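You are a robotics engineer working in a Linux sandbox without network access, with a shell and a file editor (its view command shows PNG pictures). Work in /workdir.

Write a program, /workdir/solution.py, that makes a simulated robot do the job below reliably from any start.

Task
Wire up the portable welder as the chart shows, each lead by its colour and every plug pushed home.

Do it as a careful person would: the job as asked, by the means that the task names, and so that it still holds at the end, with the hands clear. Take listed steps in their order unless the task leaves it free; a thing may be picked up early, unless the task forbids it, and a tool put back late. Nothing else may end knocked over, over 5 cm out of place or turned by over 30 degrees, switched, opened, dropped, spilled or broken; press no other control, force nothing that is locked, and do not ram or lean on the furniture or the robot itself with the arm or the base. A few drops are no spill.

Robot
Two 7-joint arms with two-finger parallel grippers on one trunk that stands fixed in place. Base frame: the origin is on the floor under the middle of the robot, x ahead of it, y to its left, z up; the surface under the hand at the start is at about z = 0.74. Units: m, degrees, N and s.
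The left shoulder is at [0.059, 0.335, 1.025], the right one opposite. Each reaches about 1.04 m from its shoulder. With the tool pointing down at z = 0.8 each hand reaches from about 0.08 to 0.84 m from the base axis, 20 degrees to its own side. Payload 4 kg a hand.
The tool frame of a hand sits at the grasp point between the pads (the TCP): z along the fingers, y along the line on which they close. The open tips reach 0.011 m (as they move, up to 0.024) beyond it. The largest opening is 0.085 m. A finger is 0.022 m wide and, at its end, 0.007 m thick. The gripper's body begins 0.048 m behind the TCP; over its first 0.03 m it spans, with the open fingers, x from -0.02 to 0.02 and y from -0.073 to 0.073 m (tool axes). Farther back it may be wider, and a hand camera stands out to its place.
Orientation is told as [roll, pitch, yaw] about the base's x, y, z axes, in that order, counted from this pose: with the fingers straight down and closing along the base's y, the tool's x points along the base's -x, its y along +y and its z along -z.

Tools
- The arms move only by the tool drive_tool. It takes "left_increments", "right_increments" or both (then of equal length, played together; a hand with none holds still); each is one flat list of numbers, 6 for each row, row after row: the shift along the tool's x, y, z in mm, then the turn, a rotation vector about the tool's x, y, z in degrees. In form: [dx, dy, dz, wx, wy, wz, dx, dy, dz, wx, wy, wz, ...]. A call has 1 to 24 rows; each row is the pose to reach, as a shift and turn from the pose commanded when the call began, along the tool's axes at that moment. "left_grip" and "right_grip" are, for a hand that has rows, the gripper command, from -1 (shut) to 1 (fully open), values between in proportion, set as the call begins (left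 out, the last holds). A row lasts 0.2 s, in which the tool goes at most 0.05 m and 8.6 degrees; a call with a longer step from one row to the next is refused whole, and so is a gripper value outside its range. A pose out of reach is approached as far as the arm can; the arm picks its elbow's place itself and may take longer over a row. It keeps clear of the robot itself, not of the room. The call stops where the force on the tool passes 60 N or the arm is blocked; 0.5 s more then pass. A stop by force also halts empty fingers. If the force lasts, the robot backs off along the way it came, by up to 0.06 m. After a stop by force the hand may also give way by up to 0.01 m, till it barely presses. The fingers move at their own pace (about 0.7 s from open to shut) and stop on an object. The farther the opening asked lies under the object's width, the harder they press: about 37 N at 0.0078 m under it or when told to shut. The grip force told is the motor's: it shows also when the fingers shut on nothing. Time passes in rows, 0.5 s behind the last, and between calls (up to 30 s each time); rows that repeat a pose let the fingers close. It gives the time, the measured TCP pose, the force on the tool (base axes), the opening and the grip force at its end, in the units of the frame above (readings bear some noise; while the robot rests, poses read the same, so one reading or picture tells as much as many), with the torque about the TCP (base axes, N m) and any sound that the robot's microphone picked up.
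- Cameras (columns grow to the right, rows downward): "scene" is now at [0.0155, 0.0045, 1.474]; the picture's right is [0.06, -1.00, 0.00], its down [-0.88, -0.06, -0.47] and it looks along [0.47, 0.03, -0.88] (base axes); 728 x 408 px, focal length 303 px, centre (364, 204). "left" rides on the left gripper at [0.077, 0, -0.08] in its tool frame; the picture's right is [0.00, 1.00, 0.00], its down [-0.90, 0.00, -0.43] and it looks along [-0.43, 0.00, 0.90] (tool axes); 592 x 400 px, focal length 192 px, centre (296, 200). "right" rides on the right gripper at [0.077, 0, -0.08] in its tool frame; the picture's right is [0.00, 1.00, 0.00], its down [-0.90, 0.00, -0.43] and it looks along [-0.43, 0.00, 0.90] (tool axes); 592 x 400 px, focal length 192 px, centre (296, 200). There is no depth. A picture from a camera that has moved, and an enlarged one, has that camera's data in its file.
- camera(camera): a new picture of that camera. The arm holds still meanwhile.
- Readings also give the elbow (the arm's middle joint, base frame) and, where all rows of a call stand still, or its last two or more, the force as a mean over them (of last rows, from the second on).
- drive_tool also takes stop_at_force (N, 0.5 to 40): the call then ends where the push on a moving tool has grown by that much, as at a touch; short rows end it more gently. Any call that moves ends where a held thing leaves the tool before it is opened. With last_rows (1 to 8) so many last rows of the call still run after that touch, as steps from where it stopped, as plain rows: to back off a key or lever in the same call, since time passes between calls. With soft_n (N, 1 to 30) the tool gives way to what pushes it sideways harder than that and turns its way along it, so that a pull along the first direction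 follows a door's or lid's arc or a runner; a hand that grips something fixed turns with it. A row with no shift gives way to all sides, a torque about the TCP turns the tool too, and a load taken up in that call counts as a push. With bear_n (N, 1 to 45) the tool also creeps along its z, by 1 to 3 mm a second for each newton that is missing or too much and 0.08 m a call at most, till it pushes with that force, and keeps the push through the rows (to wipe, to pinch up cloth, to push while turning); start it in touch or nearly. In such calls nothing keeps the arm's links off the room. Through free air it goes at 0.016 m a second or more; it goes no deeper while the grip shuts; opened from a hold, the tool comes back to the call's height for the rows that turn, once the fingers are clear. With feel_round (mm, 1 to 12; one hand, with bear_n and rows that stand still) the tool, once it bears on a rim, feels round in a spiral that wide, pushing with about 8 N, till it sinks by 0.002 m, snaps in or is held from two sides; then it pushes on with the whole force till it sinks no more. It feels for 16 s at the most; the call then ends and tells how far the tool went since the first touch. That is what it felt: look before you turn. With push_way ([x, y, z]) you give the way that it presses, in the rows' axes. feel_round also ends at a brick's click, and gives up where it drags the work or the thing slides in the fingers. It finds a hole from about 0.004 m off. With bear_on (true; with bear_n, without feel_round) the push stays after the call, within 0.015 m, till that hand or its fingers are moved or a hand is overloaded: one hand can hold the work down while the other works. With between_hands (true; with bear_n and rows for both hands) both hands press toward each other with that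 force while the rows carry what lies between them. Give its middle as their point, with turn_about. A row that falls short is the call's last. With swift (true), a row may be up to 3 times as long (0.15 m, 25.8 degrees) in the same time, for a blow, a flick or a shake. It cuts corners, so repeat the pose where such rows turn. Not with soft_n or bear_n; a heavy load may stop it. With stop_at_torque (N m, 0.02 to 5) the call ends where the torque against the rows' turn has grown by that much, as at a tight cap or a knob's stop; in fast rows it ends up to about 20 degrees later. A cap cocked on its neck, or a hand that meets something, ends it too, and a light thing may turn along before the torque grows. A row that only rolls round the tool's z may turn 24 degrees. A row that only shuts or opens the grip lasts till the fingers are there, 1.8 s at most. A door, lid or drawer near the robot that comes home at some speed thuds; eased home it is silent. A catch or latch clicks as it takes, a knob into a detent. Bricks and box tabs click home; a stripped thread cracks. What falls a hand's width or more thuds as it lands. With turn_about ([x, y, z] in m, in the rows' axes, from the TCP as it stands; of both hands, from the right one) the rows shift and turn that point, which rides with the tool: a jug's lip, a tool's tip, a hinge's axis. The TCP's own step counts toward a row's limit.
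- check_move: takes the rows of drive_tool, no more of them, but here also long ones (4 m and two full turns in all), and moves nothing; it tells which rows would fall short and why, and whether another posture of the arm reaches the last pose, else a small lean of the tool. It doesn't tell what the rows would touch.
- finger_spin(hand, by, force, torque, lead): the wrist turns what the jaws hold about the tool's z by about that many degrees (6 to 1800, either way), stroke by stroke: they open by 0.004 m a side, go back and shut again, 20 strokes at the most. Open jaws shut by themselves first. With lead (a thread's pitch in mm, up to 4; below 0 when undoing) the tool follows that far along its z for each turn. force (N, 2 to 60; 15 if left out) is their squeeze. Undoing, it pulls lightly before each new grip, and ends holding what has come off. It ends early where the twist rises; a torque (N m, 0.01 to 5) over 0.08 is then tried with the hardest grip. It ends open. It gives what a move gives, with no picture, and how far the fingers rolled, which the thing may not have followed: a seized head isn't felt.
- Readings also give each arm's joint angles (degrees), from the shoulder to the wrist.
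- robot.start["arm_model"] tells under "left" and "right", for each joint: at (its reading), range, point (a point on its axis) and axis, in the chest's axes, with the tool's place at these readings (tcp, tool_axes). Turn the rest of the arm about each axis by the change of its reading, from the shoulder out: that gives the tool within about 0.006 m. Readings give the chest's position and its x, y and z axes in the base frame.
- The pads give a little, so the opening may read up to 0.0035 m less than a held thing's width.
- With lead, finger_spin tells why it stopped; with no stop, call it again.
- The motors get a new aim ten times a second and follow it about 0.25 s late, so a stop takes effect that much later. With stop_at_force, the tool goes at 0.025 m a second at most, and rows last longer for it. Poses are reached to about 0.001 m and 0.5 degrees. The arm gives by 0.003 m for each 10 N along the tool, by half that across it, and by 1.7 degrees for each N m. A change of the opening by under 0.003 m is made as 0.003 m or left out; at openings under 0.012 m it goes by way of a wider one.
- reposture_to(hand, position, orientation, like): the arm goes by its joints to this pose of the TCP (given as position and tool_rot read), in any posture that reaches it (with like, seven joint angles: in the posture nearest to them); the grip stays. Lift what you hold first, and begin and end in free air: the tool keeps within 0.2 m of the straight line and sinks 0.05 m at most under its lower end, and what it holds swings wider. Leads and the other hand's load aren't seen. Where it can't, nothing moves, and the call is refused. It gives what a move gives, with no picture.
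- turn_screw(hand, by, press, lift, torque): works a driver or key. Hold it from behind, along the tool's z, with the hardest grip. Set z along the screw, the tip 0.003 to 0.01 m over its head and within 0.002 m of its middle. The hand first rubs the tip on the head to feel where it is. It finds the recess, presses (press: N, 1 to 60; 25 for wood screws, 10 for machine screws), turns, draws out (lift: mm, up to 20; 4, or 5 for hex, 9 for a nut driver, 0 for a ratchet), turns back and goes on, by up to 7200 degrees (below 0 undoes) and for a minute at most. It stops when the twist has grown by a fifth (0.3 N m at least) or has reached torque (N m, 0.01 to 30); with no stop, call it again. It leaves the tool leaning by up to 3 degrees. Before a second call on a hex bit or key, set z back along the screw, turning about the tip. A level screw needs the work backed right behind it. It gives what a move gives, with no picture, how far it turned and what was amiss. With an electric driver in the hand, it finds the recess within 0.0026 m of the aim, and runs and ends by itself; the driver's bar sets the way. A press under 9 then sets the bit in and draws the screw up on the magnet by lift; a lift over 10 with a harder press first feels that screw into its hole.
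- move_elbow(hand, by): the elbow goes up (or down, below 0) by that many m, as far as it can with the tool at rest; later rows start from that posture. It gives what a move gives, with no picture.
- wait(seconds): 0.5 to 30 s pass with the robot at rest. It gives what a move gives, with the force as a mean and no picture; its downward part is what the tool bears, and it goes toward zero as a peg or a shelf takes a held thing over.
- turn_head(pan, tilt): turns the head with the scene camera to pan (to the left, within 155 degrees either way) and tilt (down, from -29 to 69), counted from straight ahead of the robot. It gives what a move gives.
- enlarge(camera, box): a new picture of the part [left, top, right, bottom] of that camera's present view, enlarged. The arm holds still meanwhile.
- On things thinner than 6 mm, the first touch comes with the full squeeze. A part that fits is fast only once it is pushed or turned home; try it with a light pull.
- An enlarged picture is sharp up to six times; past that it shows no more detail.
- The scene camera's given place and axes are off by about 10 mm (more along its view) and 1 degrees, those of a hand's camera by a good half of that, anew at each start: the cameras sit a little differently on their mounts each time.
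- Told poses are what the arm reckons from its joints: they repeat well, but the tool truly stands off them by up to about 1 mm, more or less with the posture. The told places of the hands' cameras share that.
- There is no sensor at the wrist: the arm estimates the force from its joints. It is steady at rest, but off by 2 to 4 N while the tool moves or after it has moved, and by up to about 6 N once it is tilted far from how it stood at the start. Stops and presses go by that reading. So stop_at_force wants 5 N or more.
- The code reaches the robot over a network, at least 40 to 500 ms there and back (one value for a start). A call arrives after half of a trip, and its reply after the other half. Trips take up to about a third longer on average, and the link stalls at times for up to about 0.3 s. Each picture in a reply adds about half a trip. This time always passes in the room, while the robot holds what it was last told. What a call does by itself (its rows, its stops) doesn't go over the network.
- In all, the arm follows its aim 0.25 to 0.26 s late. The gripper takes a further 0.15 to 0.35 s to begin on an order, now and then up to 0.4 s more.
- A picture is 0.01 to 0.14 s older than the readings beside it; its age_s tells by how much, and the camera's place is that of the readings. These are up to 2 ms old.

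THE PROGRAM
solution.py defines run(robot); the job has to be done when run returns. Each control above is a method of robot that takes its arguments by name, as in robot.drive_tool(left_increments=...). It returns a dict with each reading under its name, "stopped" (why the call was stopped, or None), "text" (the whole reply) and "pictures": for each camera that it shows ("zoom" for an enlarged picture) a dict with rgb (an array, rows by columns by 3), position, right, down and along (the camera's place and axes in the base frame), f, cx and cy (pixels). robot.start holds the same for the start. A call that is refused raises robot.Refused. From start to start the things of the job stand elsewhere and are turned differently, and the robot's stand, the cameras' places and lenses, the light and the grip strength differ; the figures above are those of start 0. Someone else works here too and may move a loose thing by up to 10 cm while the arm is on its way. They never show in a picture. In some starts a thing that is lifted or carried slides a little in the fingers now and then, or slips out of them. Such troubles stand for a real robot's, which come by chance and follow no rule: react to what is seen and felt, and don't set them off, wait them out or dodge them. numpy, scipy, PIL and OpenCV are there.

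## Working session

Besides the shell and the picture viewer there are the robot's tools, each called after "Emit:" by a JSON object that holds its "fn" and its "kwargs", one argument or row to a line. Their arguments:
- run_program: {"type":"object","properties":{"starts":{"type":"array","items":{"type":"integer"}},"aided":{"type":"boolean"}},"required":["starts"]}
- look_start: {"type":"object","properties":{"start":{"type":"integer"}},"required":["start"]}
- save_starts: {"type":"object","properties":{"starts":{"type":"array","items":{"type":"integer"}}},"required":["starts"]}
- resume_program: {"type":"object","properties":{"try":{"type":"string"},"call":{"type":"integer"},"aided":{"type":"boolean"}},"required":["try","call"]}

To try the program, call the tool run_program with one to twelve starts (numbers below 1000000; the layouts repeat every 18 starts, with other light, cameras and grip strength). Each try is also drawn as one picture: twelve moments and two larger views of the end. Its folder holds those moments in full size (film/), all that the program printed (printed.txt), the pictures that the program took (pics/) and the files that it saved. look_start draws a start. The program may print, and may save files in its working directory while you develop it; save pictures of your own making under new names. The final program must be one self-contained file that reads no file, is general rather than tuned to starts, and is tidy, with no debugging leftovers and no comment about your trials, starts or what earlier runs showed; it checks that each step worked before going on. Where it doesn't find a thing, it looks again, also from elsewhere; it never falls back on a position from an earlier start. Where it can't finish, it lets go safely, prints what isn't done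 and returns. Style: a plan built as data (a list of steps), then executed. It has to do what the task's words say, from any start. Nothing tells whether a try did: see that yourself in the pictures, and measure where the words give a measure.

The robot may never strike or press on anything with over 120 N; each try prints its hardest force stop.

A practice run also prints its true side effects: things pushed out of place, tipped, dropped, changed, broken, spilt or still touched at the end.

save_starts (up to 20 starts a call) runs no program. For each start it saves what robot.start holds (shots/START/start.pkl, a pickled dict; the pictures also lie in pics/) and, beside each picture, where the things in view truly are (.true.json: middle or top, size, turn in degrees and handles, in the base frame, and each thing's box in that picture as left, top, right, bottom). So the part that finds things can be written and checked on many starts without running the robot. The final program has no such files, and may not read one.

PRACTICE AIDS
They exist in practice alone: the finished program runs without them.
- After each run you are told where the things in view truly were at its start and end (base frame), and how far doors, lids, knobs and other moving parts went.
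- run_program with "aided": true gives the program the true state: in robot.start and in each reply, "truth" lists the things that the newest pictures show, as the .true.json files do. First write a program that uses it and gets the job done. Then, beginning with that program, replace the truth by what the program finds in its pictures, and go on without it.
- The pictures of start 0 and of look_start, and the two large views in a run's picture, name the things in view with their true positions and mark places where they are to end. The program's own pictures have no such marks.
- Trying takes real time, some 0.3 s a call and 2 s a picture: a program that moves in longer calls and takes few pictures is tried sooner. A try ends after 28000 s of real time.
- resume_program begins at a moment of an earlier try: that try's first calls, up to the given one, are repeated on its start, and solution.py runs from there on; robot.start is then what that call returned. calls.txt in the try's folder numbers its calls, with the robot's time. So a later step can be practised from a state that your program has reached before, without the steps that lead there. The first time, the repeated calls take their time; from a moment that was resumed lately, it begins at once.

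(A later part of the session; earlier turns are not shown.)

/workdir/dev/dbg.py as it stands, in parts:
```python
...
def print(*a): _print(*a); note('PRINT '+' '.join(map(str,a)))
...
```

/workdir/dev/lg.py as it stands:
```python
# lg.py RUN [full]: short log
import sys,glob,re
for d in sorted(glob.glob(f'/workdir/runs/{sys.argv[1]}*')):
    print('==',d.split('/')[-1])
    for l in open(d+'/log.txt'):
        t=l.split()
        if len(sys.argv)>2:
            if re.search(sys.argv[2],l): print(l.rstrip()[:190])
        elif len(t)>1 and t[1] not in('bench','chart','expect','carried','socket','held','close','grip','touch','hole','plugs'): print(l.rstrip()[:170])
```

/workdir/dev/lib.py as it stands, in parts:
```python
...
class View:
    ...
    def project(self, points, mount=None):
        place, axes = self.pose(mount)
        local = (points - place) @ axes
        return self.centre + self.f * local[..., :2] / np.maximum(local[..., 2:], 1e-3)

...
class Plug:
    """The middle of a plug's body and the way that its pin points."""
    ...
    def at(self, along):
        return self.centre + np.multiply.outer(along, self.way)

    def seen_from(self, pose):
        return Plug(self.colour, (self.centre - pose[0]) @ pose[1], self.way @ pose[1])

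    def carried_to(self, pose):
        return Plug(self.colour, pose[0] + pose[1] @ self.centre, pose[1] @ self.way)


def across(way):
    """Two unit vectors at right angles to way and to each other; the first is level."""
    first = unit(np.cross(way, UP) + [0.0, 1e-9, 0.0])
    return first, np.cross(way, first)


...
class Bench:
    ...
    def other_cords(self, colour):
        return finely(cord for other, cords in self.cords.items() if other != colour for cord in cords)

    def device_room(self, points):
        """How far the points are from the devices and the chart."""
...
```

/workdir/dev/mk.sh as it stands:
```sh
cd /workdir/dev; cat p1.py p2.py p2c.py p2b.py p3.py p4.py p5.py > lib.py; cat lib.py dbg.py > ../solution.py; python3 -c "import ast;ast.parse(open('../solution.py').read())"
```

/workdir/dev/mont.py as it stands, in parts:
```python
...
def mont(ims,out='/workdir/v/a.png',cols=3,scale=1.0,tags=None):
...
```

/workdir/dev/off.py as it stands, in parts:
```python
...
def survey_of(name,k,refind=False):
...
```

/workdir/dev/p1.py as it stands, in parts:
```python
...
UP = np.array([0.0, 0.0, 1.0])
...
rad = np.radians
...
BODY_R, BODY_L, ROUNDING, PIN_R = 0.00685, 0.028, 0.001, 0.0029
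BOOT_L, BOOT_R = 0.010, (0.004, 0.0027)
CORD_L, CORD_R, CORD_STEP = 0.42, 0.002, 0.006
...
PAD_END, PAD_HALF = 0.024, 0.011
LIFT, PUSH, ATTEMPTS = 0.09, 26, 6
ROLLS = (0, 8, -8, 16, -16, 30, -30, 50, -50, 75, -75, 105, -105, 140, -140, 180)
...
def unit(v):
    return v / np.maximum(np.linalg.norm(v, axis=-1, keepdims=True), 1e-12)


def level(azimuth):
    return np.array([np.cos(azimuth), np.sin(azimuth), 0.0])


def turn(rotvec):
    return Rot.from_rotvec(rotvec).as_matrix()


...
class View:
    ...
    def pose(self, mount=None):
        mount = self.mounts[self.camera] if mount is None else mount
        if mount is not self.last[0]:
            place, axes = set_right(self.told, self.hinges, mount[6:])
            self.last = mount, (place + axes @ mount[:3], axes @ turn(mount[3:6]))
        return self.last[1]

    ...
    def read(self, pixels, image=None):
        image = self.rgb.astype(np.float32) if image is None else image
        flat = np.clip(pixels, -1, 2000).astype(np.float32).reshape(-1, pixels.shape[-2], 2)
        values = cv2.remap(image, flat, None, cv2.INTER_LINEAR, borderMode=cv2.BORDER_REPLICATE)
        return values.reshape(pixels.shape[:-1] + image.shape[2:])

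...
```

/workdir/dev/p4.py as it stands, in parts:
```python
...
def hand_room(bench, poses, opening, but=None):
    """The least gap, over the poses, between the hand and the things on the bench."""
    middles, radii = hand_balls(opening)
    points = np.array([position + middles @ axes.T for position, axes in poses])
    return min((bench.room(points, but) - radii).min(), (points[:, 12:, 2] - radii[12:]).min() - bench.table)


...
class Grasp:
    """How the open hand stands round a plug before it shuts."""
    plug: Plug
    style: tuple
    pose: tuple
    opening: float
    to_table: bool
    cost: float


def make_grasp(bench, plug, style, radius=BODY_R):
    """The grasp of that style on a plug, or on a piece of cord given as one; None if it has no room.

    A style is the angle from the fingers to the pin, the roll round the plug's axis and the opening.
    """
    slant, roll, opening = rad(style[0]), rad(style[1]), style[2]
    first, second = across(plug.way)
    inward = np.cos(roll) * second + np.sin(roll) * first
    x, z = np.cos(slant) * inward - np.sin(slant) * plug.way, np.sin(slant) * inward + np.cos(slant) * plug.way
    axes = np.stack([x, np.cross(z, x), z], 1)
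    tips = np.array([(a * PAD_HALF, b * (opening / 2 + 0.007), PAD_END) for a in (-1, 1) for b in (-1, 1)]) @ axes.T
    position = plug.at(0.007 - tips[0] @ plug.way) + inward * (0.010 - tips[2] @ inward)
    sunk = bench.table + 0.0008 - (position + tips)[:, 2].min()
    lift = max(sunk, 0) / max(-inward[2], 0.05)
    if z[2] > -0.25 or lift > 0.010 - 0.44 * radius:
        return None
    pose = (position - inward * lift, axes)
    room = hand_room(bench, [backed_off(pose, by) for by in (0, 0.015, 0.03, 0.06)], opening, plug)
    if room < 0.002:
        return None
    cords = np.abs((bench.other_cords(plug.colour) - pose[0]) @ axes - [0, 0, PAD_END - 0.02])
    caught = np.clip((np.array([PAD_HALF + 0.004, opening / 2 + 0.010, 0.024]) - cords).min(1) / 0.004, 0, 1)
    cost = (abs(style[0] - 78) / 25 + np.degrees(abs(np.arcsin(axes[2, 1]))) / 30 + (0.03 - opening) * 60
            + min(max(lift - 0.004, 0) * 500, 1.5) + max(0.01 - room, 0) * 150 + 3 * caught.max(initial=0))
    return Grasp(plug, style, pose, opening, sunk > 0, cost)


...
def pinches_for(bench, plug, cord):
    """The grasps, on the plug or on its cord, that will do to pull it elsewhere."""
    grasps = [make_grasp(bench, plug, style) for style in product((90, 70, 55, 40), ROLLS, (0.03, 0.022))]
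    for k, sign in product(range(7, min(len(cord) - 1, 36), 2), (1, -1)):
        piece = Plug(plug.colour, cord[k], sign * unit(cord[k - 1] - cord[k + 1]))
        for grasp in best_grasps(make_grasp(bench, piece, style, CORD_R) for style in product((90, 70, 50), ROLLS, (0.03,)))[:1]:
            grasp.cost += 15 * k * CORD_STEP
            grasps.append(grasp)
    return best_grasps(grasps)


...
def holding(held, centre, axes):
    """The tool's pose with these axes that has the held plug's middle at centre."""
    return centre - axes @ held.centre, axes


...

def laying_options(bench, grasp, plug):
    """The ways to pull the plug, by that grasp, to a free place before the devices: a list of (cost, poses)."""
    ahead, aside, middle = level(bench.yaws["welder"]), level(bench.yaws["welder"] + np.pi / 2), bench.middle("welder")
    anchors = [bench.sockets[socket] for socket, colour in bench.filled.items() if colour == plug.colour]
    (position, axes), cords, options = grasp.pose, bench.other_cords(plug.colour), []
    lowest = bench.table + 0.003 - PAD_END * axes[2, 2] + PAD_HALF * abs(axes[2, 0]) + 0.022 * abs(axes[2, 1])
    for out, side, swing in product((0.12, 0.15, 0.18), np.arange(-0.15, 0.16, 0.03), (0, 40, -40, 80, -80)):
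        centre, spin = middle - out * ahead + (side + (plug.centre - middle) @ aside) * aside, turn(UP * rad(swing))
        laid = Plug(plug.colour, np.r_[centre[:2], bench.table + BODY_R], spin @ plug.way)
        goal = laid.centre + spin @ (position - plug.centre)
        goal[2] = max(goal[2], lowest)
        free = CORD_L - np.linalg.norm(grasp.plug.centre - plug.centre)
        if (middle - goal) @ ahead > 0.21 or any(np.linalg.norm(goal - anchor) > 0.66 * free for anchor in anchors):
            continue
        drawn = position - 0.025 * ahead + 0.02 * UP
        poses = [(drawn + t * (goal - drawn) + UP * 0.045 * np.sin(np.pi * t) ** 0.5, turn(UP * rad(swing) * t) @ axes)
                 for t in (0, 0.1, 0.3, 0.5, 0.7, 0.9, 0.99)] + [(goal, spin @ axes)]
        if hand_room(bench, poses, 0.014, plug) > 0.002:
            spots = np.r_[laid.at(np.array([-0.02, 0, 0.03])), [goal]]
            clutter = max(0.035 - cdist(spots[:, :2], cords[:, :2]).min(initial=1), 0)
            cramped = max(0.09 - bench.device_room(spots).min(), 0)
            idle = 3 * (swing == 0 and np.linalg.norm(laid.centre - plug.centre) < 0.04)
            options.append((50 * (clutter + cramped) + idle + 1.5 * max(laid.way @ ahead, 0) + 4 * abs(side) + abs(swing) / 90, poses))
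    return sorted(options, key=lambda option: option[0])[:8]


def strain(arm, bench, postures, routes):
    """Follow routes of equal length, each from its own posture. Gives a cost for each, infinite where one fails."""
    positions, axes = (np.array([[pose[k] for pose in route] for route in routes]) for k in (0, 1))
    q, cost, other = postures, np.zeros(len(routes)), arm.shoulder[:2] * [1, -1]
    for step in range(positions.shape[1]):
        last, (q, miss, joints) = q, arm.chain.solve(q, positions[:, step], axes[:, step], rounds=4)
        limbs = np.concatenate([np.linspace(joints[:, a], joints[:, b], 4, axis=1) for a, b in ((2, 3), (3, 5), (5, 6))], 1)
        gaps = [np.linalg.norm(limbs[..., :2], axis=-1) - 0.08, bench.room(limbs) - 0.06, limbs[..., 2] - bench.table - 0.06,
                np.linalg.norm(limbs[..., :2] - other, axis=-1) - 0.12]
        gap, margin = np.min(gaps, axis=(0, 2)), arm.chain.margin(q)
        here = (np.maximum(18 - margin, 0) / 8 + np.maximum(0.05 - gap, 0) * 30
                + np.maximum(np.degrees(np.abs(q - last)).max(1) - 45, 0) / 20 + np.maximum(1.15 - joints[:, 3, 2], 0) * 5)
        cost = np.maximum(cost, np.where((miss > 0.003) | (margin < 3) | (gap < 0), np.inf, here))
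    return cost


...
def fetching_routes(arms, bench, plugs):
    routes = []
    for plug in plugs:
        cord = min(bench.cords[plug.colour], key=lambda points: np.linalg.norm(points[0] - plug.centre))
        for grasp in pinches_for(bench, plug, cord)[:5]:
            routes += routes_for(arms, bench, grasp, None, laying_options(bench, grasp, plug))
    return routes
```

View /workdir/v/a.png

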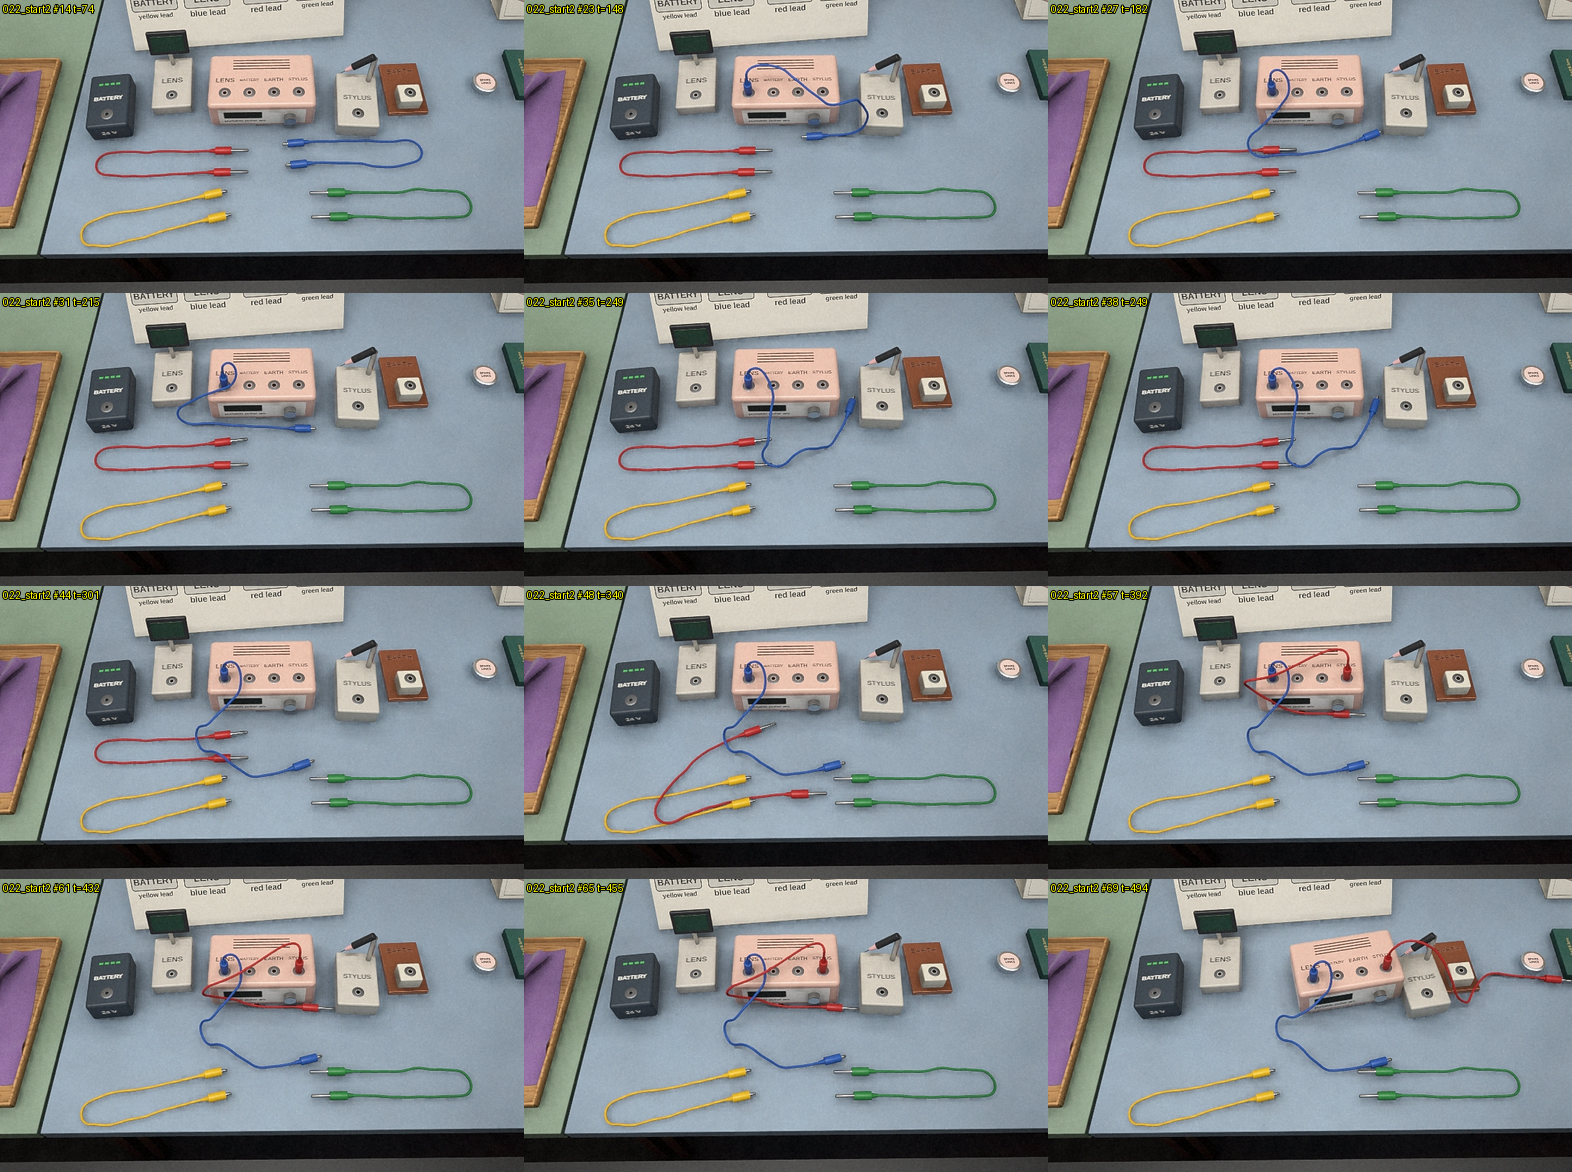

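```bash
cd /workdir/dev; awk '$1>455 && $1<540' ../runs/022_start2/calls.log | cut -c1-230; ls ../runs/022_start2 ../runs/022_start2/film
```

```text
455.1 park drive l n2 cmd=[0.0 0.0 0.0] got=[0.2 -0.1 -0.2] F=[0.0, -0.4, -0.7] T=[0.09, -0.04, -0.02] w=85.2 p=[0.360 0.5 1.1] q=[-34 8.8 4.2 91 -8.6 86 -52]  
465.3 enter repos r n1 cmd=[0.0 0.0 0.0] got=[-26.4 633 -20.2] F=[0.5, -2.2, -2.1] T=[0.34, -0.09, 0.07] w=85.2 p=[0.333 0.133 1.1] q=[74 33 29.9 61 -15.9 89 -53]  
470.1 follow drive r n12 cmd=[0.1 0.1 -211] got=[0.0 0.1 -211] F=[3.2, 1.2, -0.8] T=[-0.28, 0.01, -0.1] w=30.0 p=[0.333 0.133 0.848] q=[94 64 5.9 84 63 80 -137]  
471.5 shut_on drive r n3 cmd=[27.7 -7.8 -9.1] got=[28.2 -7.8 -8.9] F=[2.8, 1.6, -2.2] T=[-0.35, -0.39, -0.09] w=30.0 p=[0.362 0.125 0.840] q=[92 65 7.3 85 65 78 -138]  
474.1 shut_on drive r n10 cmd=[27.1 -7.9 -8.9] got=[27.1 -7.2 -8.8] F=[1.8, 1.2, -3.4] T=[-0.54, -0.44, 0.04] w=30.0 p=[0.389 0.118 0.831] q=[90 66 8.4 87 67 74 -139]  
475.8 shut_on drive r n2 cmd=[0.0 0.0 0.0] got=[0.0 0.1 -0.0] F=[1.7, 1.0, -3.4] T=[-0.52, -0.45, 0.06] w=2.9 p=[0.389 0.118 0.831] q=[90 66 8.4 87 67 74 -139]  
480.8 fetch drive r n22 cmd=[-20.5 -145 7.7] got=[-20.3 -145 7.2] F=[0.5, 2.0, -5.1] T=[-0.65, -0.5, 0.12] w=2.9 p=[0.368 -0.028 0.838] q=[80 67 8.9 79 41 92 -139]  
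482.2 fetch drive r n4 cmd=[-0.1 -0.9 -7.7] got=[0.1 -1.0 -8.3] F=[0.6, 3.7, -5.3] T=[-0.83, -0.55, 0.05] w=2.9 p=[0.368 -0.029 0.830] q=[80 68 8.9 78 41 92 -139]  
483.8 fetch drive r n2 cmd=[0.0 0.0 0.0] got=[-0.0 0.0 0.1] F=[0.7, 3.6, -5.4] T=[-0.85, -0.55, 0.05] w=30.0 p=[0.368 -0.029 0.830] q=[80 68 8.9 78 41 92 -139]  
486.8 withdraw drive r n12 cmd=[-10.8 15.8 210] got=[-9.6 16.0 209] F=[2.6, -0.8, -9.0] T=[-0.49, -0.33, -0.06] w=30.0 p=[0.359 -0.013 1.0] q=[69 30 2.3 78 28.9 93 -115]  
492.2 park repos r n1 cmd=[0.0 0.0 0.0] got=[0.7 -488 41] F=[0.5, -1.0, -1.6] T=[0.17, 0.12, 0.11] w=30.0 p=[0.360 -0.5 1.1] q=[-35 8.9 2.3 91 -8.2 86 -52]  
494.0 park drive r n2 cmd=[0.0 0.0 0.0] got=[0.2 0.1 -0.2] F=[0.7, -1.0, -1.5] T=[0.16, 0.14, 0.13] w=85.2 p=[0.360 -0.5 1.1] q=[-35 8.9 2.3 91 -8.2 86 -52]  
505.9 enter repos r n1 cmd=[0.0 0.0 0.0] got=[36 103 -20.3] F=[1.1, -1.6, -3.0] T=[0.1, 0.03, -0.05] w=85.2 p=[0.396 -0.397 1.1] q=[-66 47 -110 97 45 99 28.0]  
508.5 follow drive r n9 cmd=[78 0.4 -235] got=[77 0.7 -236] F=[0.0, 1.3, -4.0] T=[-0.48, -0.06, 0.06] w=30.0 p=[0.473 -0.396 0.824] q=[-38 64 -75 104 70 88 12.3]  
509.9 shut_on drive r n3 cmd=[-1.6 -8.6 -28.6] got=[-1.4 -8.1 -28.7] F=[-0.1, 0.1, -2.7] T=[-0.16, -0.1, 0.22] w=30.0 p=[0.472 -0.404 0.795] q=[-38 66 -73 105 73 85 11.7]  
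512.5 shut_on drive r n10 cmd=[-3.0 -8.8 -31] got=[-2.5 -8.7 -29.4] F=[0.7, 0.3, 1.4] T=[-0.04, 0.04, 0.13] w=30.0 p=[0.469 -0.413 0.766] q=[-39 69 -70 107 77 83 9.9]  
513.7 shut_on drive r n3 cmd=[-0.0 -0.0 1.9] got=[-0.3 -0.9 0.7] F=[1.1, -0.2, -2.4] T=[-0.07, 0.1, 0.04] w=30.0 p=[0.469 -0.414 0.766] q=[-39 69 -70 107 77 83 10.0]  
515.4 shut_on drive r n2 cmd=[0.0 0.0 0.0] got=[0.0 0.0 0.0] F=[1.1, -0.1, -2.4] T=[-0.09, 0.1, 0.03] w=14.0 p=[0.469 -0.414 0.766] q=[-39 69 -70 107 77 83 10.0]  
519.8 fetch drive r n19 cmd=[-83 46 10.4] got=[-83 47 10.0] F=[-0.8, -0.4, -3.7] T=[-0.23, -0.19, 0.17] w=14.0 p=[0.386 -0.367 0.776] q=[-36 65 -73 122 73 80 -6.6]  
521.2 fetch drive r n4 cmd=[-0.4 -0.6 -7.7] got=[0.5 -0.8 -6.8] F=[-1.0, 0.6, -4.0] T=[-0.4, -0.29, 0.3] w=14.0 p=[0.387 -0.368 0.770] q=[-36 65 -72 122 75 79 -7.3]  
522.6 fetch drive r n2 cmd=[0.0 0.0 0.0] got=[-0.0 -0.0 -0.1] F=[-1.2, 0.5, -4.1] T=[-0.33, -0.23, 0.22] w=30.4 p=[0.387 -0.368 0.770] q=[-36 65 -72 122 75 79 -6.7]  
526.0 withdraw drive r n14 cmd=[1.8 5.6 270] got=[-0.1 3.7 270] F=[0.7, -0.1, -2.1] T=[-0.08, -0.15, 0.1] w=30.4 p=[0.386 -0.364 1.0] q=[-55 44 -104 101 45 1 19.2]  
531.5 park repos r n1 cmd=[0.0 0.0 0.0] got=[-27.1 -136 41] F=[1.4, -0.3, -1.7] T=[-0.04, 0.12, -0.03] w=30.4 p=[0.359 -0.5 1.1] q=[-37 8.9 -0.1 91 -8.1 86 -52]  
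533.5 park drive r n2 cmd=[0.0 0.0 0.0] got=[0.1 0.2 -0.1] F=[1.5, -0.4, -1.8] T=[0.0, 0.14, -0.03] w=84.8 p=[0.360 -0.5 1.1] q=[-37 8.9 -0.1 91 -8.1 86 -52]  
../runs/022_start2:
calls.log
calls.txt
film
film.png
log.txt
pics
printed.txt
solution.py
views.pkl

../runs/022_start2/film:
00_0s.png
01_34s.png
02_63s.png
03_126s.png
04_169s.png
05_215s.png
06_266s.png
07_333s.png
08_416s.png
09_601s.png
10_743s.png
11_903s.png
```

```bash
cd /workdir/dev; for s in 0 13 3 4 7; do python3 lg.py 022_start$s 'route|PRINT|moved [a-z]|fetched|nohole|out |press heard= '; done | cut -c1-150
```

```text
== 022_start0
105 route arm=left socket=('welder', 0) style=(78, 0, 0.03) at=[0.399 -0.155 0.746] gcost=0.445 cost=7.0 tried=1
158 route arm=right socket=('lens', 0) style=(70, 30, 0.022) at=[0.441 -0.101 0.752] gcost=2.9 cost=7.0 tried=1
217 route arm=right socket=('battery', 0) style=(78, 8, 0.03) at=[0.325 0.192 0.748] gcost=1.8 cost=3.7 tried=1
276 route arm=right socket=('welder', 1) style=(70, 0, 0.022) at=[0.286 0.184 0.747] gcost=0.971 cost=3.6 tried=1
320 moved lens by=[-0.453 2.7 0.000] yaw=-1.000
330 route arm=right socket=('welder', 3) style=(78, 0, 0.03) at=[0.343 0.073 0.747] gcost=0.475 cost=2.6 tried=1
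385 route arm=left socket=('stylus', 0) style=(78, 0, 0.03) at=[0.304 0.035 0.749] gcost=0.000 cost=2.8 tried=1
436 route arm=left socket=('welder', 2) style=(78, 0, 0.03) at=[0.319 -0.119 0.747] gcost=0.464 cost=2.7 tried=1
487 moved lens by=[0.334 -2.5 0.000] yaw=1.000
494 route arm=left socket=('earth', 0) style=(70, 0, 0.03) at=[0.279 -0.112 0.747] gcost=0.320 cost=2.9 tried=1
535 moved stylus by=[2.8 -1.6 0.000] yaw=1.000
535 PRINT Done: all plugs are home.
== 022_start13
106 route arm=right socket=('welder', 3) style=(78, -8, 0.022) at=[0.428 0.068 0.747] gcost=1.9 cost=4.1 tried=1
163 route arm=left socket=('stylus', 0) style=(78, 0, 0.03) at=[0.386 0.043 0.749] gcost=0.000 cost=2.8 tried=1
217 route arm=left socket=('welder', 0) style=(78, 8, 0.022) at=[0.453 -0.129 0.747] gcost=2.1 cost=5.8 tried=1
275 route arm=right socket=('lens', 0) style=(70, 0, 0.03) at=[0.409 -0.105 0.747] gcost=0.320 cost=2.9 tried=1
331 route arm=left socket=('welder', 2) style=(78, 0, 0.022) at=[0.348 -0.046 0.747] gcost=0.480 cost=2.4 tried=1
353 moved welder by=[-3.2 -0.580 0.000]
391 moved welder by=[1.2 1.2 0.000] yaw=4.0
401 route arm=left socket=('earth', 0) style=(70, 0, 0.03) at=[0.322 -0.024 0.747] gcost=0.320 cost=3.0 tried=1
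456 route arm=right socket=('welder', 1) style=(78, 0, 0.022) at=[0.331 0.075 0.747] gcost=0.480 cost=2.0 tried=1
507 moved stylus by=[0.685 2.3 0.000] yaw=1.000
516 route arm=right socket=('battery', 0) style=(78, 0, 0.03) at=[0.310 0.068 0.747] gcost=0.000 cost=3.1 tried=1
560 moved stylus by=[0.804 -2.1 0.000] yaw=1.000
560 PRINT Done: all plugs are home.
== 022_start3
107 route arm=left socket=('welder', 3) style=(70, 0, 0.03) at=[0.485 -0.010 0.747] gcost=1.5 cost=3.7 tried=1
157 route arm=left socket=('stylus', 0) style=(78, 0, 0.03) at=[0.434 -0.044 0.749] gcost=0.732 cost=3.4 tried=1
213 route arm=left socket=('welder', 0) style=(78, 0, 0.03) at=[0.477 -0.095 0.747] gcost=0.433 cost=1.5 tried=1
275 route arm=right socket=('lens', 0) style=(70, 0, 0.03) at=[0.430 -0.075 0.747] gcost=0.353 cost=2.6 tried=1
334 route arm=right socket=('battery', 0) style=(78, 0, 0.03) at=[0.425 0.058 0.747] gcost=0.412 cost=2.1 tried=1
388 moved battery by=[6.6 1.2 0.000] yaw=-1.0
397 route arm=left socket=('welder', 1) style=(70, 0, 0.03) at=[0.449 0.117 0.747] gcost=0.320 cost=2.3 tried=1
423 nohole #69
445 moved battery by=[-6.7 -1.7 0.000] yaw=-1.0
458 route arm=left socket=('welder', 2) style=(78, 0, 0.03) at=[0.373 -0.143 0.747] gcost=0.473 cost=2.3 tried=1
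513 moved welder by=[-7.0 -0.610 0.000] yaw=-6.1
513 moved battery by=[-6.0 -2.2 0.000] yaw=1.0
521 route arm=left socket=('earth', 0) style=(70, 0, 0.03) at=[0.377 -0.132 0.747] gcost=0.368 cost=3.0 tried=1
567 moved welder by=[5.4 0.837 0.000] yaw=5.0
567 moved battery by=[6.4 2.3 0.000] yaw=1.0
567 moved lens by=[6.2 0.495 0.000] yaw=1.0
567 PRINT Done: all plugs are home.
== 022_start4
98 route arm=right socket=('welder', 3) style=(78, 0, 0.022) at=[0.361 0.134 0.748] gcost=0.557 cost=2.8 tried=1
151 route arm=left socket=('stylus', 0) style=(70, 0, 0.03) at=[0.330 0.112 0.749] gcost=0.320 cost=3.5 tried=1
198 route arm=right socket=('welder', 1) style=(78, 0, 0.022) at=[0.277 0.047 0.748] gcost=0.698 cost=2.9 tried=1
255 route arm=right socket=('battery', 0) style=(78, 0, 0.03) at=[0.304 0.068 0.748] gcost=0.000 cost=2.8 tried=1
300 route arm=left socket=('earth', 0) style=(70, 0, 0.03) at=[0.248 -0.102 0.748] gcost=0.320 cost=3.1 tried=1
320 nohole #57
348 route arm=right socket=('welder', 2) style=(70, 0, 0.03) at=[0.313 -0.082 0.748] gcost=3.3 cost=5.5 tried=1
396 route arm=right socket=('welder', 0) style=(70, 0, 0.022) at=[0.382 -0.036 0.748] gcost=1.4 cost=4.2 tried=1
443 route arm=right socket=('lens', 0) style=(78, 0, 0.03) at=[0.331 -0.005 0.751] gcost=0.000 cost=2.8 tried=1
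480 PRINT Done: all plugs are home.
== 022_start7
105 route arm=right socket=('welder', 3) style=(70, -8, 0.022) at=[0.379 0.087 0.748] gcost=2.7 cost=5.8 tried=1
158 route arm=left socket=('stylus', 0) style=(78, 0, 0.03) at=[0.336 0.059 0.750] gcost=0.000 cost=4.4 tried=1
207 route arm=right socket=('welder', 1) style=(70, 0, 0.03) at=[0.281 0.191 0.748] gcost=0.320 cost=6.9 tried=1
264 route arm=right socket=None style=(70, 0, 0.03) at=[0.413 0.222 0.785] gcost=1.9 cost=2.1 tried=1
279 fetched stopped=None width=2.8 F=[2.7 -3.0 2.1]
298 route arm=right socket=('battery', 0) style=(78, 0, 0.03) at=[0.310 0.100 0.748] gcost=0.109 cost=3.8 tried=1
350 route arm=left socket=('earth', 0) style=(78, -8, 0.022) at=[0.277 -0.094 0.749] gcost=2.0 cost=4.7 tried=1
403 route arm=left socket=('welder', 2) style=(70, 0, 0.03) at=[0.275 -0.140 0.749] gcost=0.320 cost=3.4 tried=1
457 route arm=left socket=('welder', 0) style=(78, 0, 0.022) at=[0.343 -0.012 0.748] gcost=0.559 cost=7.1 tried=1
516 route arm=right socket=None style=(70, 0, 0.03) at=[0.443 -0.087 0.870] gcost=3.3 cost=3.8 tried=1
531 fetched stopped=None width=2.4 F=[0.900 0.900 1.4]
552 route arm=right socket=('lens', 0) style=(78, 8, 0.03) at=[0.311 -0.036 0.752] gcost=0.260 cost=3.9 tried=1
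597 PRINT Done: all plugs are home.
```

```bash
cd /workdir/dev; mkdir -p old4; cp p*.py old4/; python3 - <<'E'
import re
s=open('p4.py').read()
s=s.replace('''    """How the open hand stands round a plug before it shuts."""
    plug: Plug
    style: tuple
    pose: tuple
    opening: float
    to_table: bool
    cost: float

''','''    """How the open hand stands round a plug, or a piece of cord that is a length away from its plug, before it shuts."""
    plug: Plug
    style: tuple
    pose: tuple
    opening: float
    to_table: bool
    cost: float
    length: float = 0.0


def grip_axes(way, slant, roll):
    """The tool's axes with the fingers at that angle to way, rolled round it from above; and the side they come to."""
    first, second = across(way)
    inward, slant = np.cos(rad(roll)) * second + np.sin(rad(roll)) * first, rad(slant)
    x, z = np.cos(slant) * inward - np.sin(slant) * way, np.sin(slant) * inward + np.cos(slant) * way
    return np.stack([x, np.cross(z, x), z], 1), inward

''')
s=s.replace('''    slant, roll, opening = rad(style[0]), rad(style[1]), style[2]
    first, second = across(plug.way)
    inward = np.cos(roll) * second + np.sin(roll) * first
    x, z = np.cos(slant) * inward - np.sin(slant) * plug.way, np.sin(slant) * inward + np.cos(slant) * plug.way
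    axes = np.stack([x, np.cross(z, x), z], 1)
''','''    (axes, inward), opening = grip_axes(plug.way, *style[:2]), style[2]
''')
s=s.replace("    if z[2] > -0.25 or lift > 0.010 - 0.44 * radius:","    if axes[2, 2] > -0.25 or abs(axes[2, 1]) > 0.8 or lift > 0.010 - 0.44 * radius:")
s=s.replace('''            grasp.cost += 15 * k * CORD_STEP
''','''            grasp.cost, grasp.length = grasp.cost + 15 * k * CORD_STEP, sign * k * CORD_STEP
''')
a=s.index('def laying_options'); b=s.index('def strain')
s=s[:a]+'''def laying_poses(bench, grasp, laid):
    """Draw what is gripped away from the devices, lift it till the plug hangs over its new place, and lay it out."""
    held, length = grasp.plug.seen_from(grasp.pose), abs(grasp.length)
    axes, _ = grip_axes(laid.way * np.sign(grasp.length or 1), grasp.style[0], 0)
    position, _ = holding(held, laid.at(-0.9 * length), axes)
    position[2] = bench.table + 0.003 - PAD_END * axes[2, 2] + PAD_HALF * abs(axes[2, 0])
    drawn = grasp.plug.centre - 0.03 * level(bench.yaws["welder"]) + 0.02 * UP
    over = laid.at(-min(length, 0.03)) + UP * (0.03 + 0.9 * length)
    spin = Rot.from_matrix(axes @ grasp.pose[1].T).as_rotvec()
    poses = [holding(held, drawn + t * (over - drawn) + UP * 0.02 * np.sin(np.pi * t), turn(spin * t) @ grasp.pose[1])
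             for t in np.linspace(0, 1, 7)]
    return poses + [(position + 0.01 * UP, axes), (position, axes)]


def laying_options(bench, grasp, plug):
    """The ways to bring the plug, by that grasp, to a free place before the devices: a list of (cost, poses)."""
    yaw, middle, length = bench.yaws["welder"], np.r_[bench.middle("welder")[:2], bench.table + BODY_R], abs(grasp.length)
    out, aside, azimuth = np.array(list(product((0.11, 0.14, 0.17, 0.20), np.arange(-0.24, 0.25, 0.04), rad(np.arange(0, 360, 30))))).T
    centres = middle - np.outer(out, level(yaw)) + np.outer(aside, level(yaw + np.pi / 2))
    ways = np.array([level(yaw + angle) for angle in azimuth])
    ends, spots = centres - 0.9 * length * ways, centres[:, None] + np.array([-0.02, 0, 0.03])[:, None] * ways[:, None]
    cords = bench.other_cords(plug.colour)
    clutter = np.maximum(0.035 - cdist(spots.reshape(-1, 3)[:, :2], cords[:, :2]).min(1, initial=1), 0).reshape(-1, 3).max(1)
    swing = np.arccos(np.clip(ways @ grasp.plug.way * np.sign(grasp.length or 1), -1, 1))
    travel = np.linalg.norm(centres - plug.centre, axis=1)
    costs = (50 * (clutter + np.maximum(0.09 - bench.device_room(spots).min(1), 0)) + 1.5 * np.maximum(np.cos(azimuth), 0)
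             + 4 * travel + 0.6 * swing + 3 * ((travel < 0.04) & (ways @ plug.way > 0.8)))
    costs[(middle - ends) @ level(yaw) > 0.21] = np.inf
    for socket in (socket for socket, colour in bench.filled.items() if colour == plug.colour):
        anchor = bench.sockets[socket] + UP * (BODY_L + BOOT_L)
        span = np.maximum(np.linalg.norm(ends - anchor, axis=1) + 0.04, np.linalg.norm(centres + UP * 0.9 * length - anchor, axis=1))
        costs += np.where(span > 0.8 * (CORD_L - length), np.inf, 1 - (unit((ends - anchor) * [1, 1, 0]) * ways).sum(1))
    options = []
    for k in np.argsort(costs)[:60]:
        poses = laying_poses(bench, grasp, Plug(plug.colour, centres[k], ways[k]))
        if np.isfinite(costs[k]) and len(options) < 8 and hand_room(bench, poses[:-1], 0.014, plug) > 0.002 < hand_room(bench, poses[-1:], 0.03, plug):
            options.append((costs[k], poses))
    return options


'''+s[b:]
open('p4.py','w').write(s)
s=open('p1.py').read()
s=s.replace("LIFT, PUSH, ATTEMPTS = 0.09, 26, 6","LIFT, PUSH, ATTEMPTS = 0.09, 26, 8")
open('p1.py','w').write(s)
E
sh mk.sh; cat t25.py; cat sh.py | head -30; cat x1.py
```

```text
from off import *
np.set_printoptions(precision=3,suppress=True)
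for name,k,colour,socks in (('012_start0',4,'yellow',[('welder',1),('battery',0)]),('012_start2',1,'blue',[('lens',0)]),('011_start13',3,'blue',[('lens',0)]),('012_start3',2,'red',[('welder',3),('stylus',0)])):
    views,b,arms,n=survey_of(name,k)
    plugs=[p for p in b.loose if p.colour==colour]; print(name,[(p.centre,p.way) for p in plugs])
    t=time.time(); R=sorted(plugging_routes(arms,b,plugs,socks,PIN[colour]),key=lambda r:r.cost); t1=time.time(); F=sorted(fetching_routes(arms,b,plugs),key=lambda r:r.cost); print('  ',len(R),len(F),f'{t1-t:.1f} {time.time()-t1:.1f}s')
    for r in R[:1]+F[:1]+F[30:31]: print('  ',round(r.cost,1),round(r.grasp.cost,1),r.arm.name,r.socket,r.grasp.style,r.grasp.plug.centre,r.grasp.plug.way,r.carrying[-1][0])
for name in ('012_start0','012_start4','011_start9','012_start1','012_start5'):
    views,b,arms,n=survey_of(name,0)
    print(name,[(u,l) for u in HUE for l in HUE if u!=l and lies_on(views[0],b.cords,u,l)])
# usage: sh.py RUN numbers(a-b,c) cols scale  -> views with overlays
from lv import *
exec(open('/workdir/dev/lib.py').read())
PIN=dict(red=.03,green=.03,blue=.0095,yellow=.0095)
def mkview(v,mounts=None): return View(v,v['cam'],mounts or v['mounts'],v['hinges'])
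def pose_of(v,mounts=None):
    seat=v['seat'][v['cam']]; w=mkview(v,mounts); P,R=set_right(w.told,w.hinges,w.mounts[v['cam']][6:]); axes=R@seat[1].T; return P-axes@seat[0],axes
def drawn(v):
    w=mkview(v); im=v['rgb'].copy()
    for tag,p in v.get('show',[]):
        if p:
            for q in w.project(outline(w,p[1][None],p[2][None],plug_shape(PIN[p[0]] if tag=='held' else None))[0][0]): cv2.circle(im,tuple(np.rint(q*8).astype(int)),10,(255,0,255),-1,cv2.LINE_AA,3)
    if v['by']=='survey' and 0:
        pass
    return im
if __name__=='__main__':
    V=loadv(sys.argv[1]); ns=[n for a in sys.argv[2].split(',') for n in range(int(a.split('-')[0]),int(a.split('-')[-1])+1) if n<len(V)]
    mont([drawn(V[n]) for n in ns],cols=int(sys.argv[3]),scale=float(sys.argv[4]),tags=[f"{n} {V[n]['by']}" for n in ns])

def note(*a,**k): pass
def run(robot):
    s=robot.start; hand=min(HANDS,key=lambda h:s[h+'_gripper_width']); st=[s]
    def pose(): return np.array(st[0][hand+'_position']),Rot.from_euler('xyz',st[0][hand+'_tool_rot'],degrees=True).as_matrix()@TOOL_DOWN
    p0,R0=pose(); f=unit(R0[:,2]*[1,1,0]); B=np.array([f,np.cross(UP,f),UP]); F0=np.array(s[hand+'_ft_force']); T0=np.array(s[hand+'_wrist_torque']); c=[0]
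    def go(dz,n=2,rest=2,**k):
        R=pose()[1]; c[0]+=dz
        rows=[np.r_[R.T@UP*dz*min(i+1,n)/n,0,0,0] for i in range(n+rest)]
        st[0]=r=robot.drive_tool(**{hand+'_increments':np.ravel(rows).tolist()},**k); p,R=pose()
        print(c[0],'at',(1000*B@(p-p0)).round(1),'rot',(B@Rot.from_matrix(R@R0.T).as_rotvec(degrees=True)).round(1),'F',(B@(r[hand+'_ft_force']-F0)).round(1),'T',(B@(r[hand+'_wrist_torque']-T0)).round(2),r.get('heard',''),(r['stopped'] or '')[:50],k or '')
        return 'snap' in str(r.get('heard',''))
    def side(a,b):
        R=pose()[1]; st[0]=robot.drive_tool(**{hand+'_increments':np.r_[R.T@(a*B[0]+b*B[1]),0,0,0].tolist()*3})
    def way(): return (pose()[1].T@-UP).tolist()
    exec(EXP)
EXP='''
side(0,1.3)
go(-21,n=8,stop_at_force=12)
go(0,**{hand+'_grip':-0.44})
go(22.5,n=3)
go(0,**{hand+'_grip':-1}); print(st[0][hand+'_gripper_width'])
robot.enlarge(camera=hand,box=[196,130,396,265])
go(0,n=1,rest=14,bear_n=30,soft_n=3,push_way=way(),turn_about=[-0.05,0,0.03])
print(st[0]['time_s']-s['time_s'],st[0][hand+'_gripper_width'])
robot.enlarge(camera=hand,box=[196,130,396,265])
go(0,**{hand+'_grip':-0.44})
'''
```

```bash
cd /workdir/dev; cat > t26.py <<'E'
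from off import *
np.set_printoptions(precision=3,suppress=True)
ims=[]
for name,k,colour in (('022_start2',1,'blue'),('022_start2',2,'blue'),('022_start2',3,'blue'),('022_start2',8,'red'),('022_start2',9,'red'),('022_start2',11,'red'),('022_start7',3,'yellow'),('022_start7',8,'blue'),('022_start2',6,'red')):
    views,b,arms,n=survey_of(name,k,refind=(k==11))
    plugs=[p for p in b.loose if p.colour==colour]; print(name,k,[(p.centre,p.way) for p in plugs])
    t1=time.time(); F=sorted(fetching_routes(arms,b,plugs),key=lambda r:r.cost); print('  ',len(F),f'{time.time()-t1:.1f}s')
    im=views[0].rgb.copy()
    for r in F[:1]:
        print('  ',round(r.cost,1),round(r.grasp.cost,1),r.arm.name,r.grasp.length,r.grasp.style,r.grasp.plug.centre,r.grasp.plug.way,r.carrying[-1][0])
        held=r.grasp.plug.seen_from(r.grasp.pose)
        P=np.array([r.grasp.plug.centre]+[held.carried_to(p).centre for p in r.carrying])
        cv2.polylines(im,[np.rint(views[0].project(P)).astype(np.int32)],False,(255,0,255),2)
        e=held.carried_to(r.carrying[-1]); e.centre[2]=b.table
        cv2.arrowedLine(im,*[tuple(np.rint(views[0].project(q)).astype(int).tolist()) for q in (e.centre,e.at(r.grasp.length*.9 or .02))],(0,0,0),2)
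    ims.append(im)
mont(ims,cols=3,scale=0.7)
E
python3 t26.py
```

```text
022_start2 1 [(array([ 0.4  , -0.029,  0.748]), array([-0.038,  0.998, -0.041]))]
   140 1.7s
   4.6 2.4 left 0.138 (70, 0, 0.03) [ 0.393 -0.112  0.824] [-0.306 -0.037 -0.951] [0.349 0.138 0.769]
022_start2 2 [(array([ 0.402, -0.087,  0.747]), array([ 0.378, -0.926,  0.011]))]
   0 0.3s
022_start2 3 [(array([ 0.402, -0.051,  0.747]), array([-0.009, -1.   , -0.02 ]))]
   12 0.6s
   7.4 5.1 left 0.186 (70, 0, 0.03) [0.414 0.132 0.744] [ 0.014 -0.999  0.041] [0.401 0.175 0.769]
022_start2 8 [(array([ 0.417, -0.035,  0.747]), array([-0.059, -0.996,  0.059]))]
   1 1.1s
   8.5 3.8 right 0.17400000000000002 (70, -50, 0.03) [0.422 0.11  0.819] [ 0.088 -0.57  -0.817] [ 0.342 -0.012  0.769]
022_start2 9 [(array([ 0.416, -0.065,  0.747]), array([-0.087, -0.996,  0.012]))]
   6 0.9s
   14.0 9.3 right 0.17400000000000002 (50, -105, 0.03) [0.415 0.096 0.79 ] [ 0.273 -0.634 -0.723] [ 0.342 -0.006  0.768]
    022_start2 11 welder moved [ -5.5 -68.6   0. ] 10.2 1.4s
    022_start2 11 earth moved [ 1.9 -5.8  0. ] 3.0 0.2s
022_start2 11 [(array([ 0.466, -0.421,  0.753]), array([-0.304, -0.907,  0.291]))]
   334 1.2s
   2.0 0.3 right 0.0 (70, 0, 0.03) [ 0.466 -0.421  0.753] [-0.304 -0.907  0.291] [ 0.355 -0.299  0.769]
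022_start7 3 [(array([0.387, 0.143, 0.748]), array([-0.08 , -0.996,  0.047]))]
   248 1.6s
   3.3 2.3 right -0.114 (90, 0, 0.03) [0.421 0.225 0.794] [0.706 0.129 0.697] [0.371 0.095 0.767]
022_start7 8 [(array([0.399, 0.005, 0.748]), array([-0.316,  0.948,  0.025]))]
   0 0.9s
022_start2 6 [(array([0.377, 0.089, 0.747]), array([ 0.078, -0.992,  0.103])), (array([0.334, 0.088, 0.747]), array([ 0.015, -1.   , -0.001]))]
   495 2.1s
   1.9 1.3 left -0.054 (70, 0, 0.03) [0.333 0.142 0.743] [-0.015  0.983 -0.185] [0.252 0.057 0.769]
```

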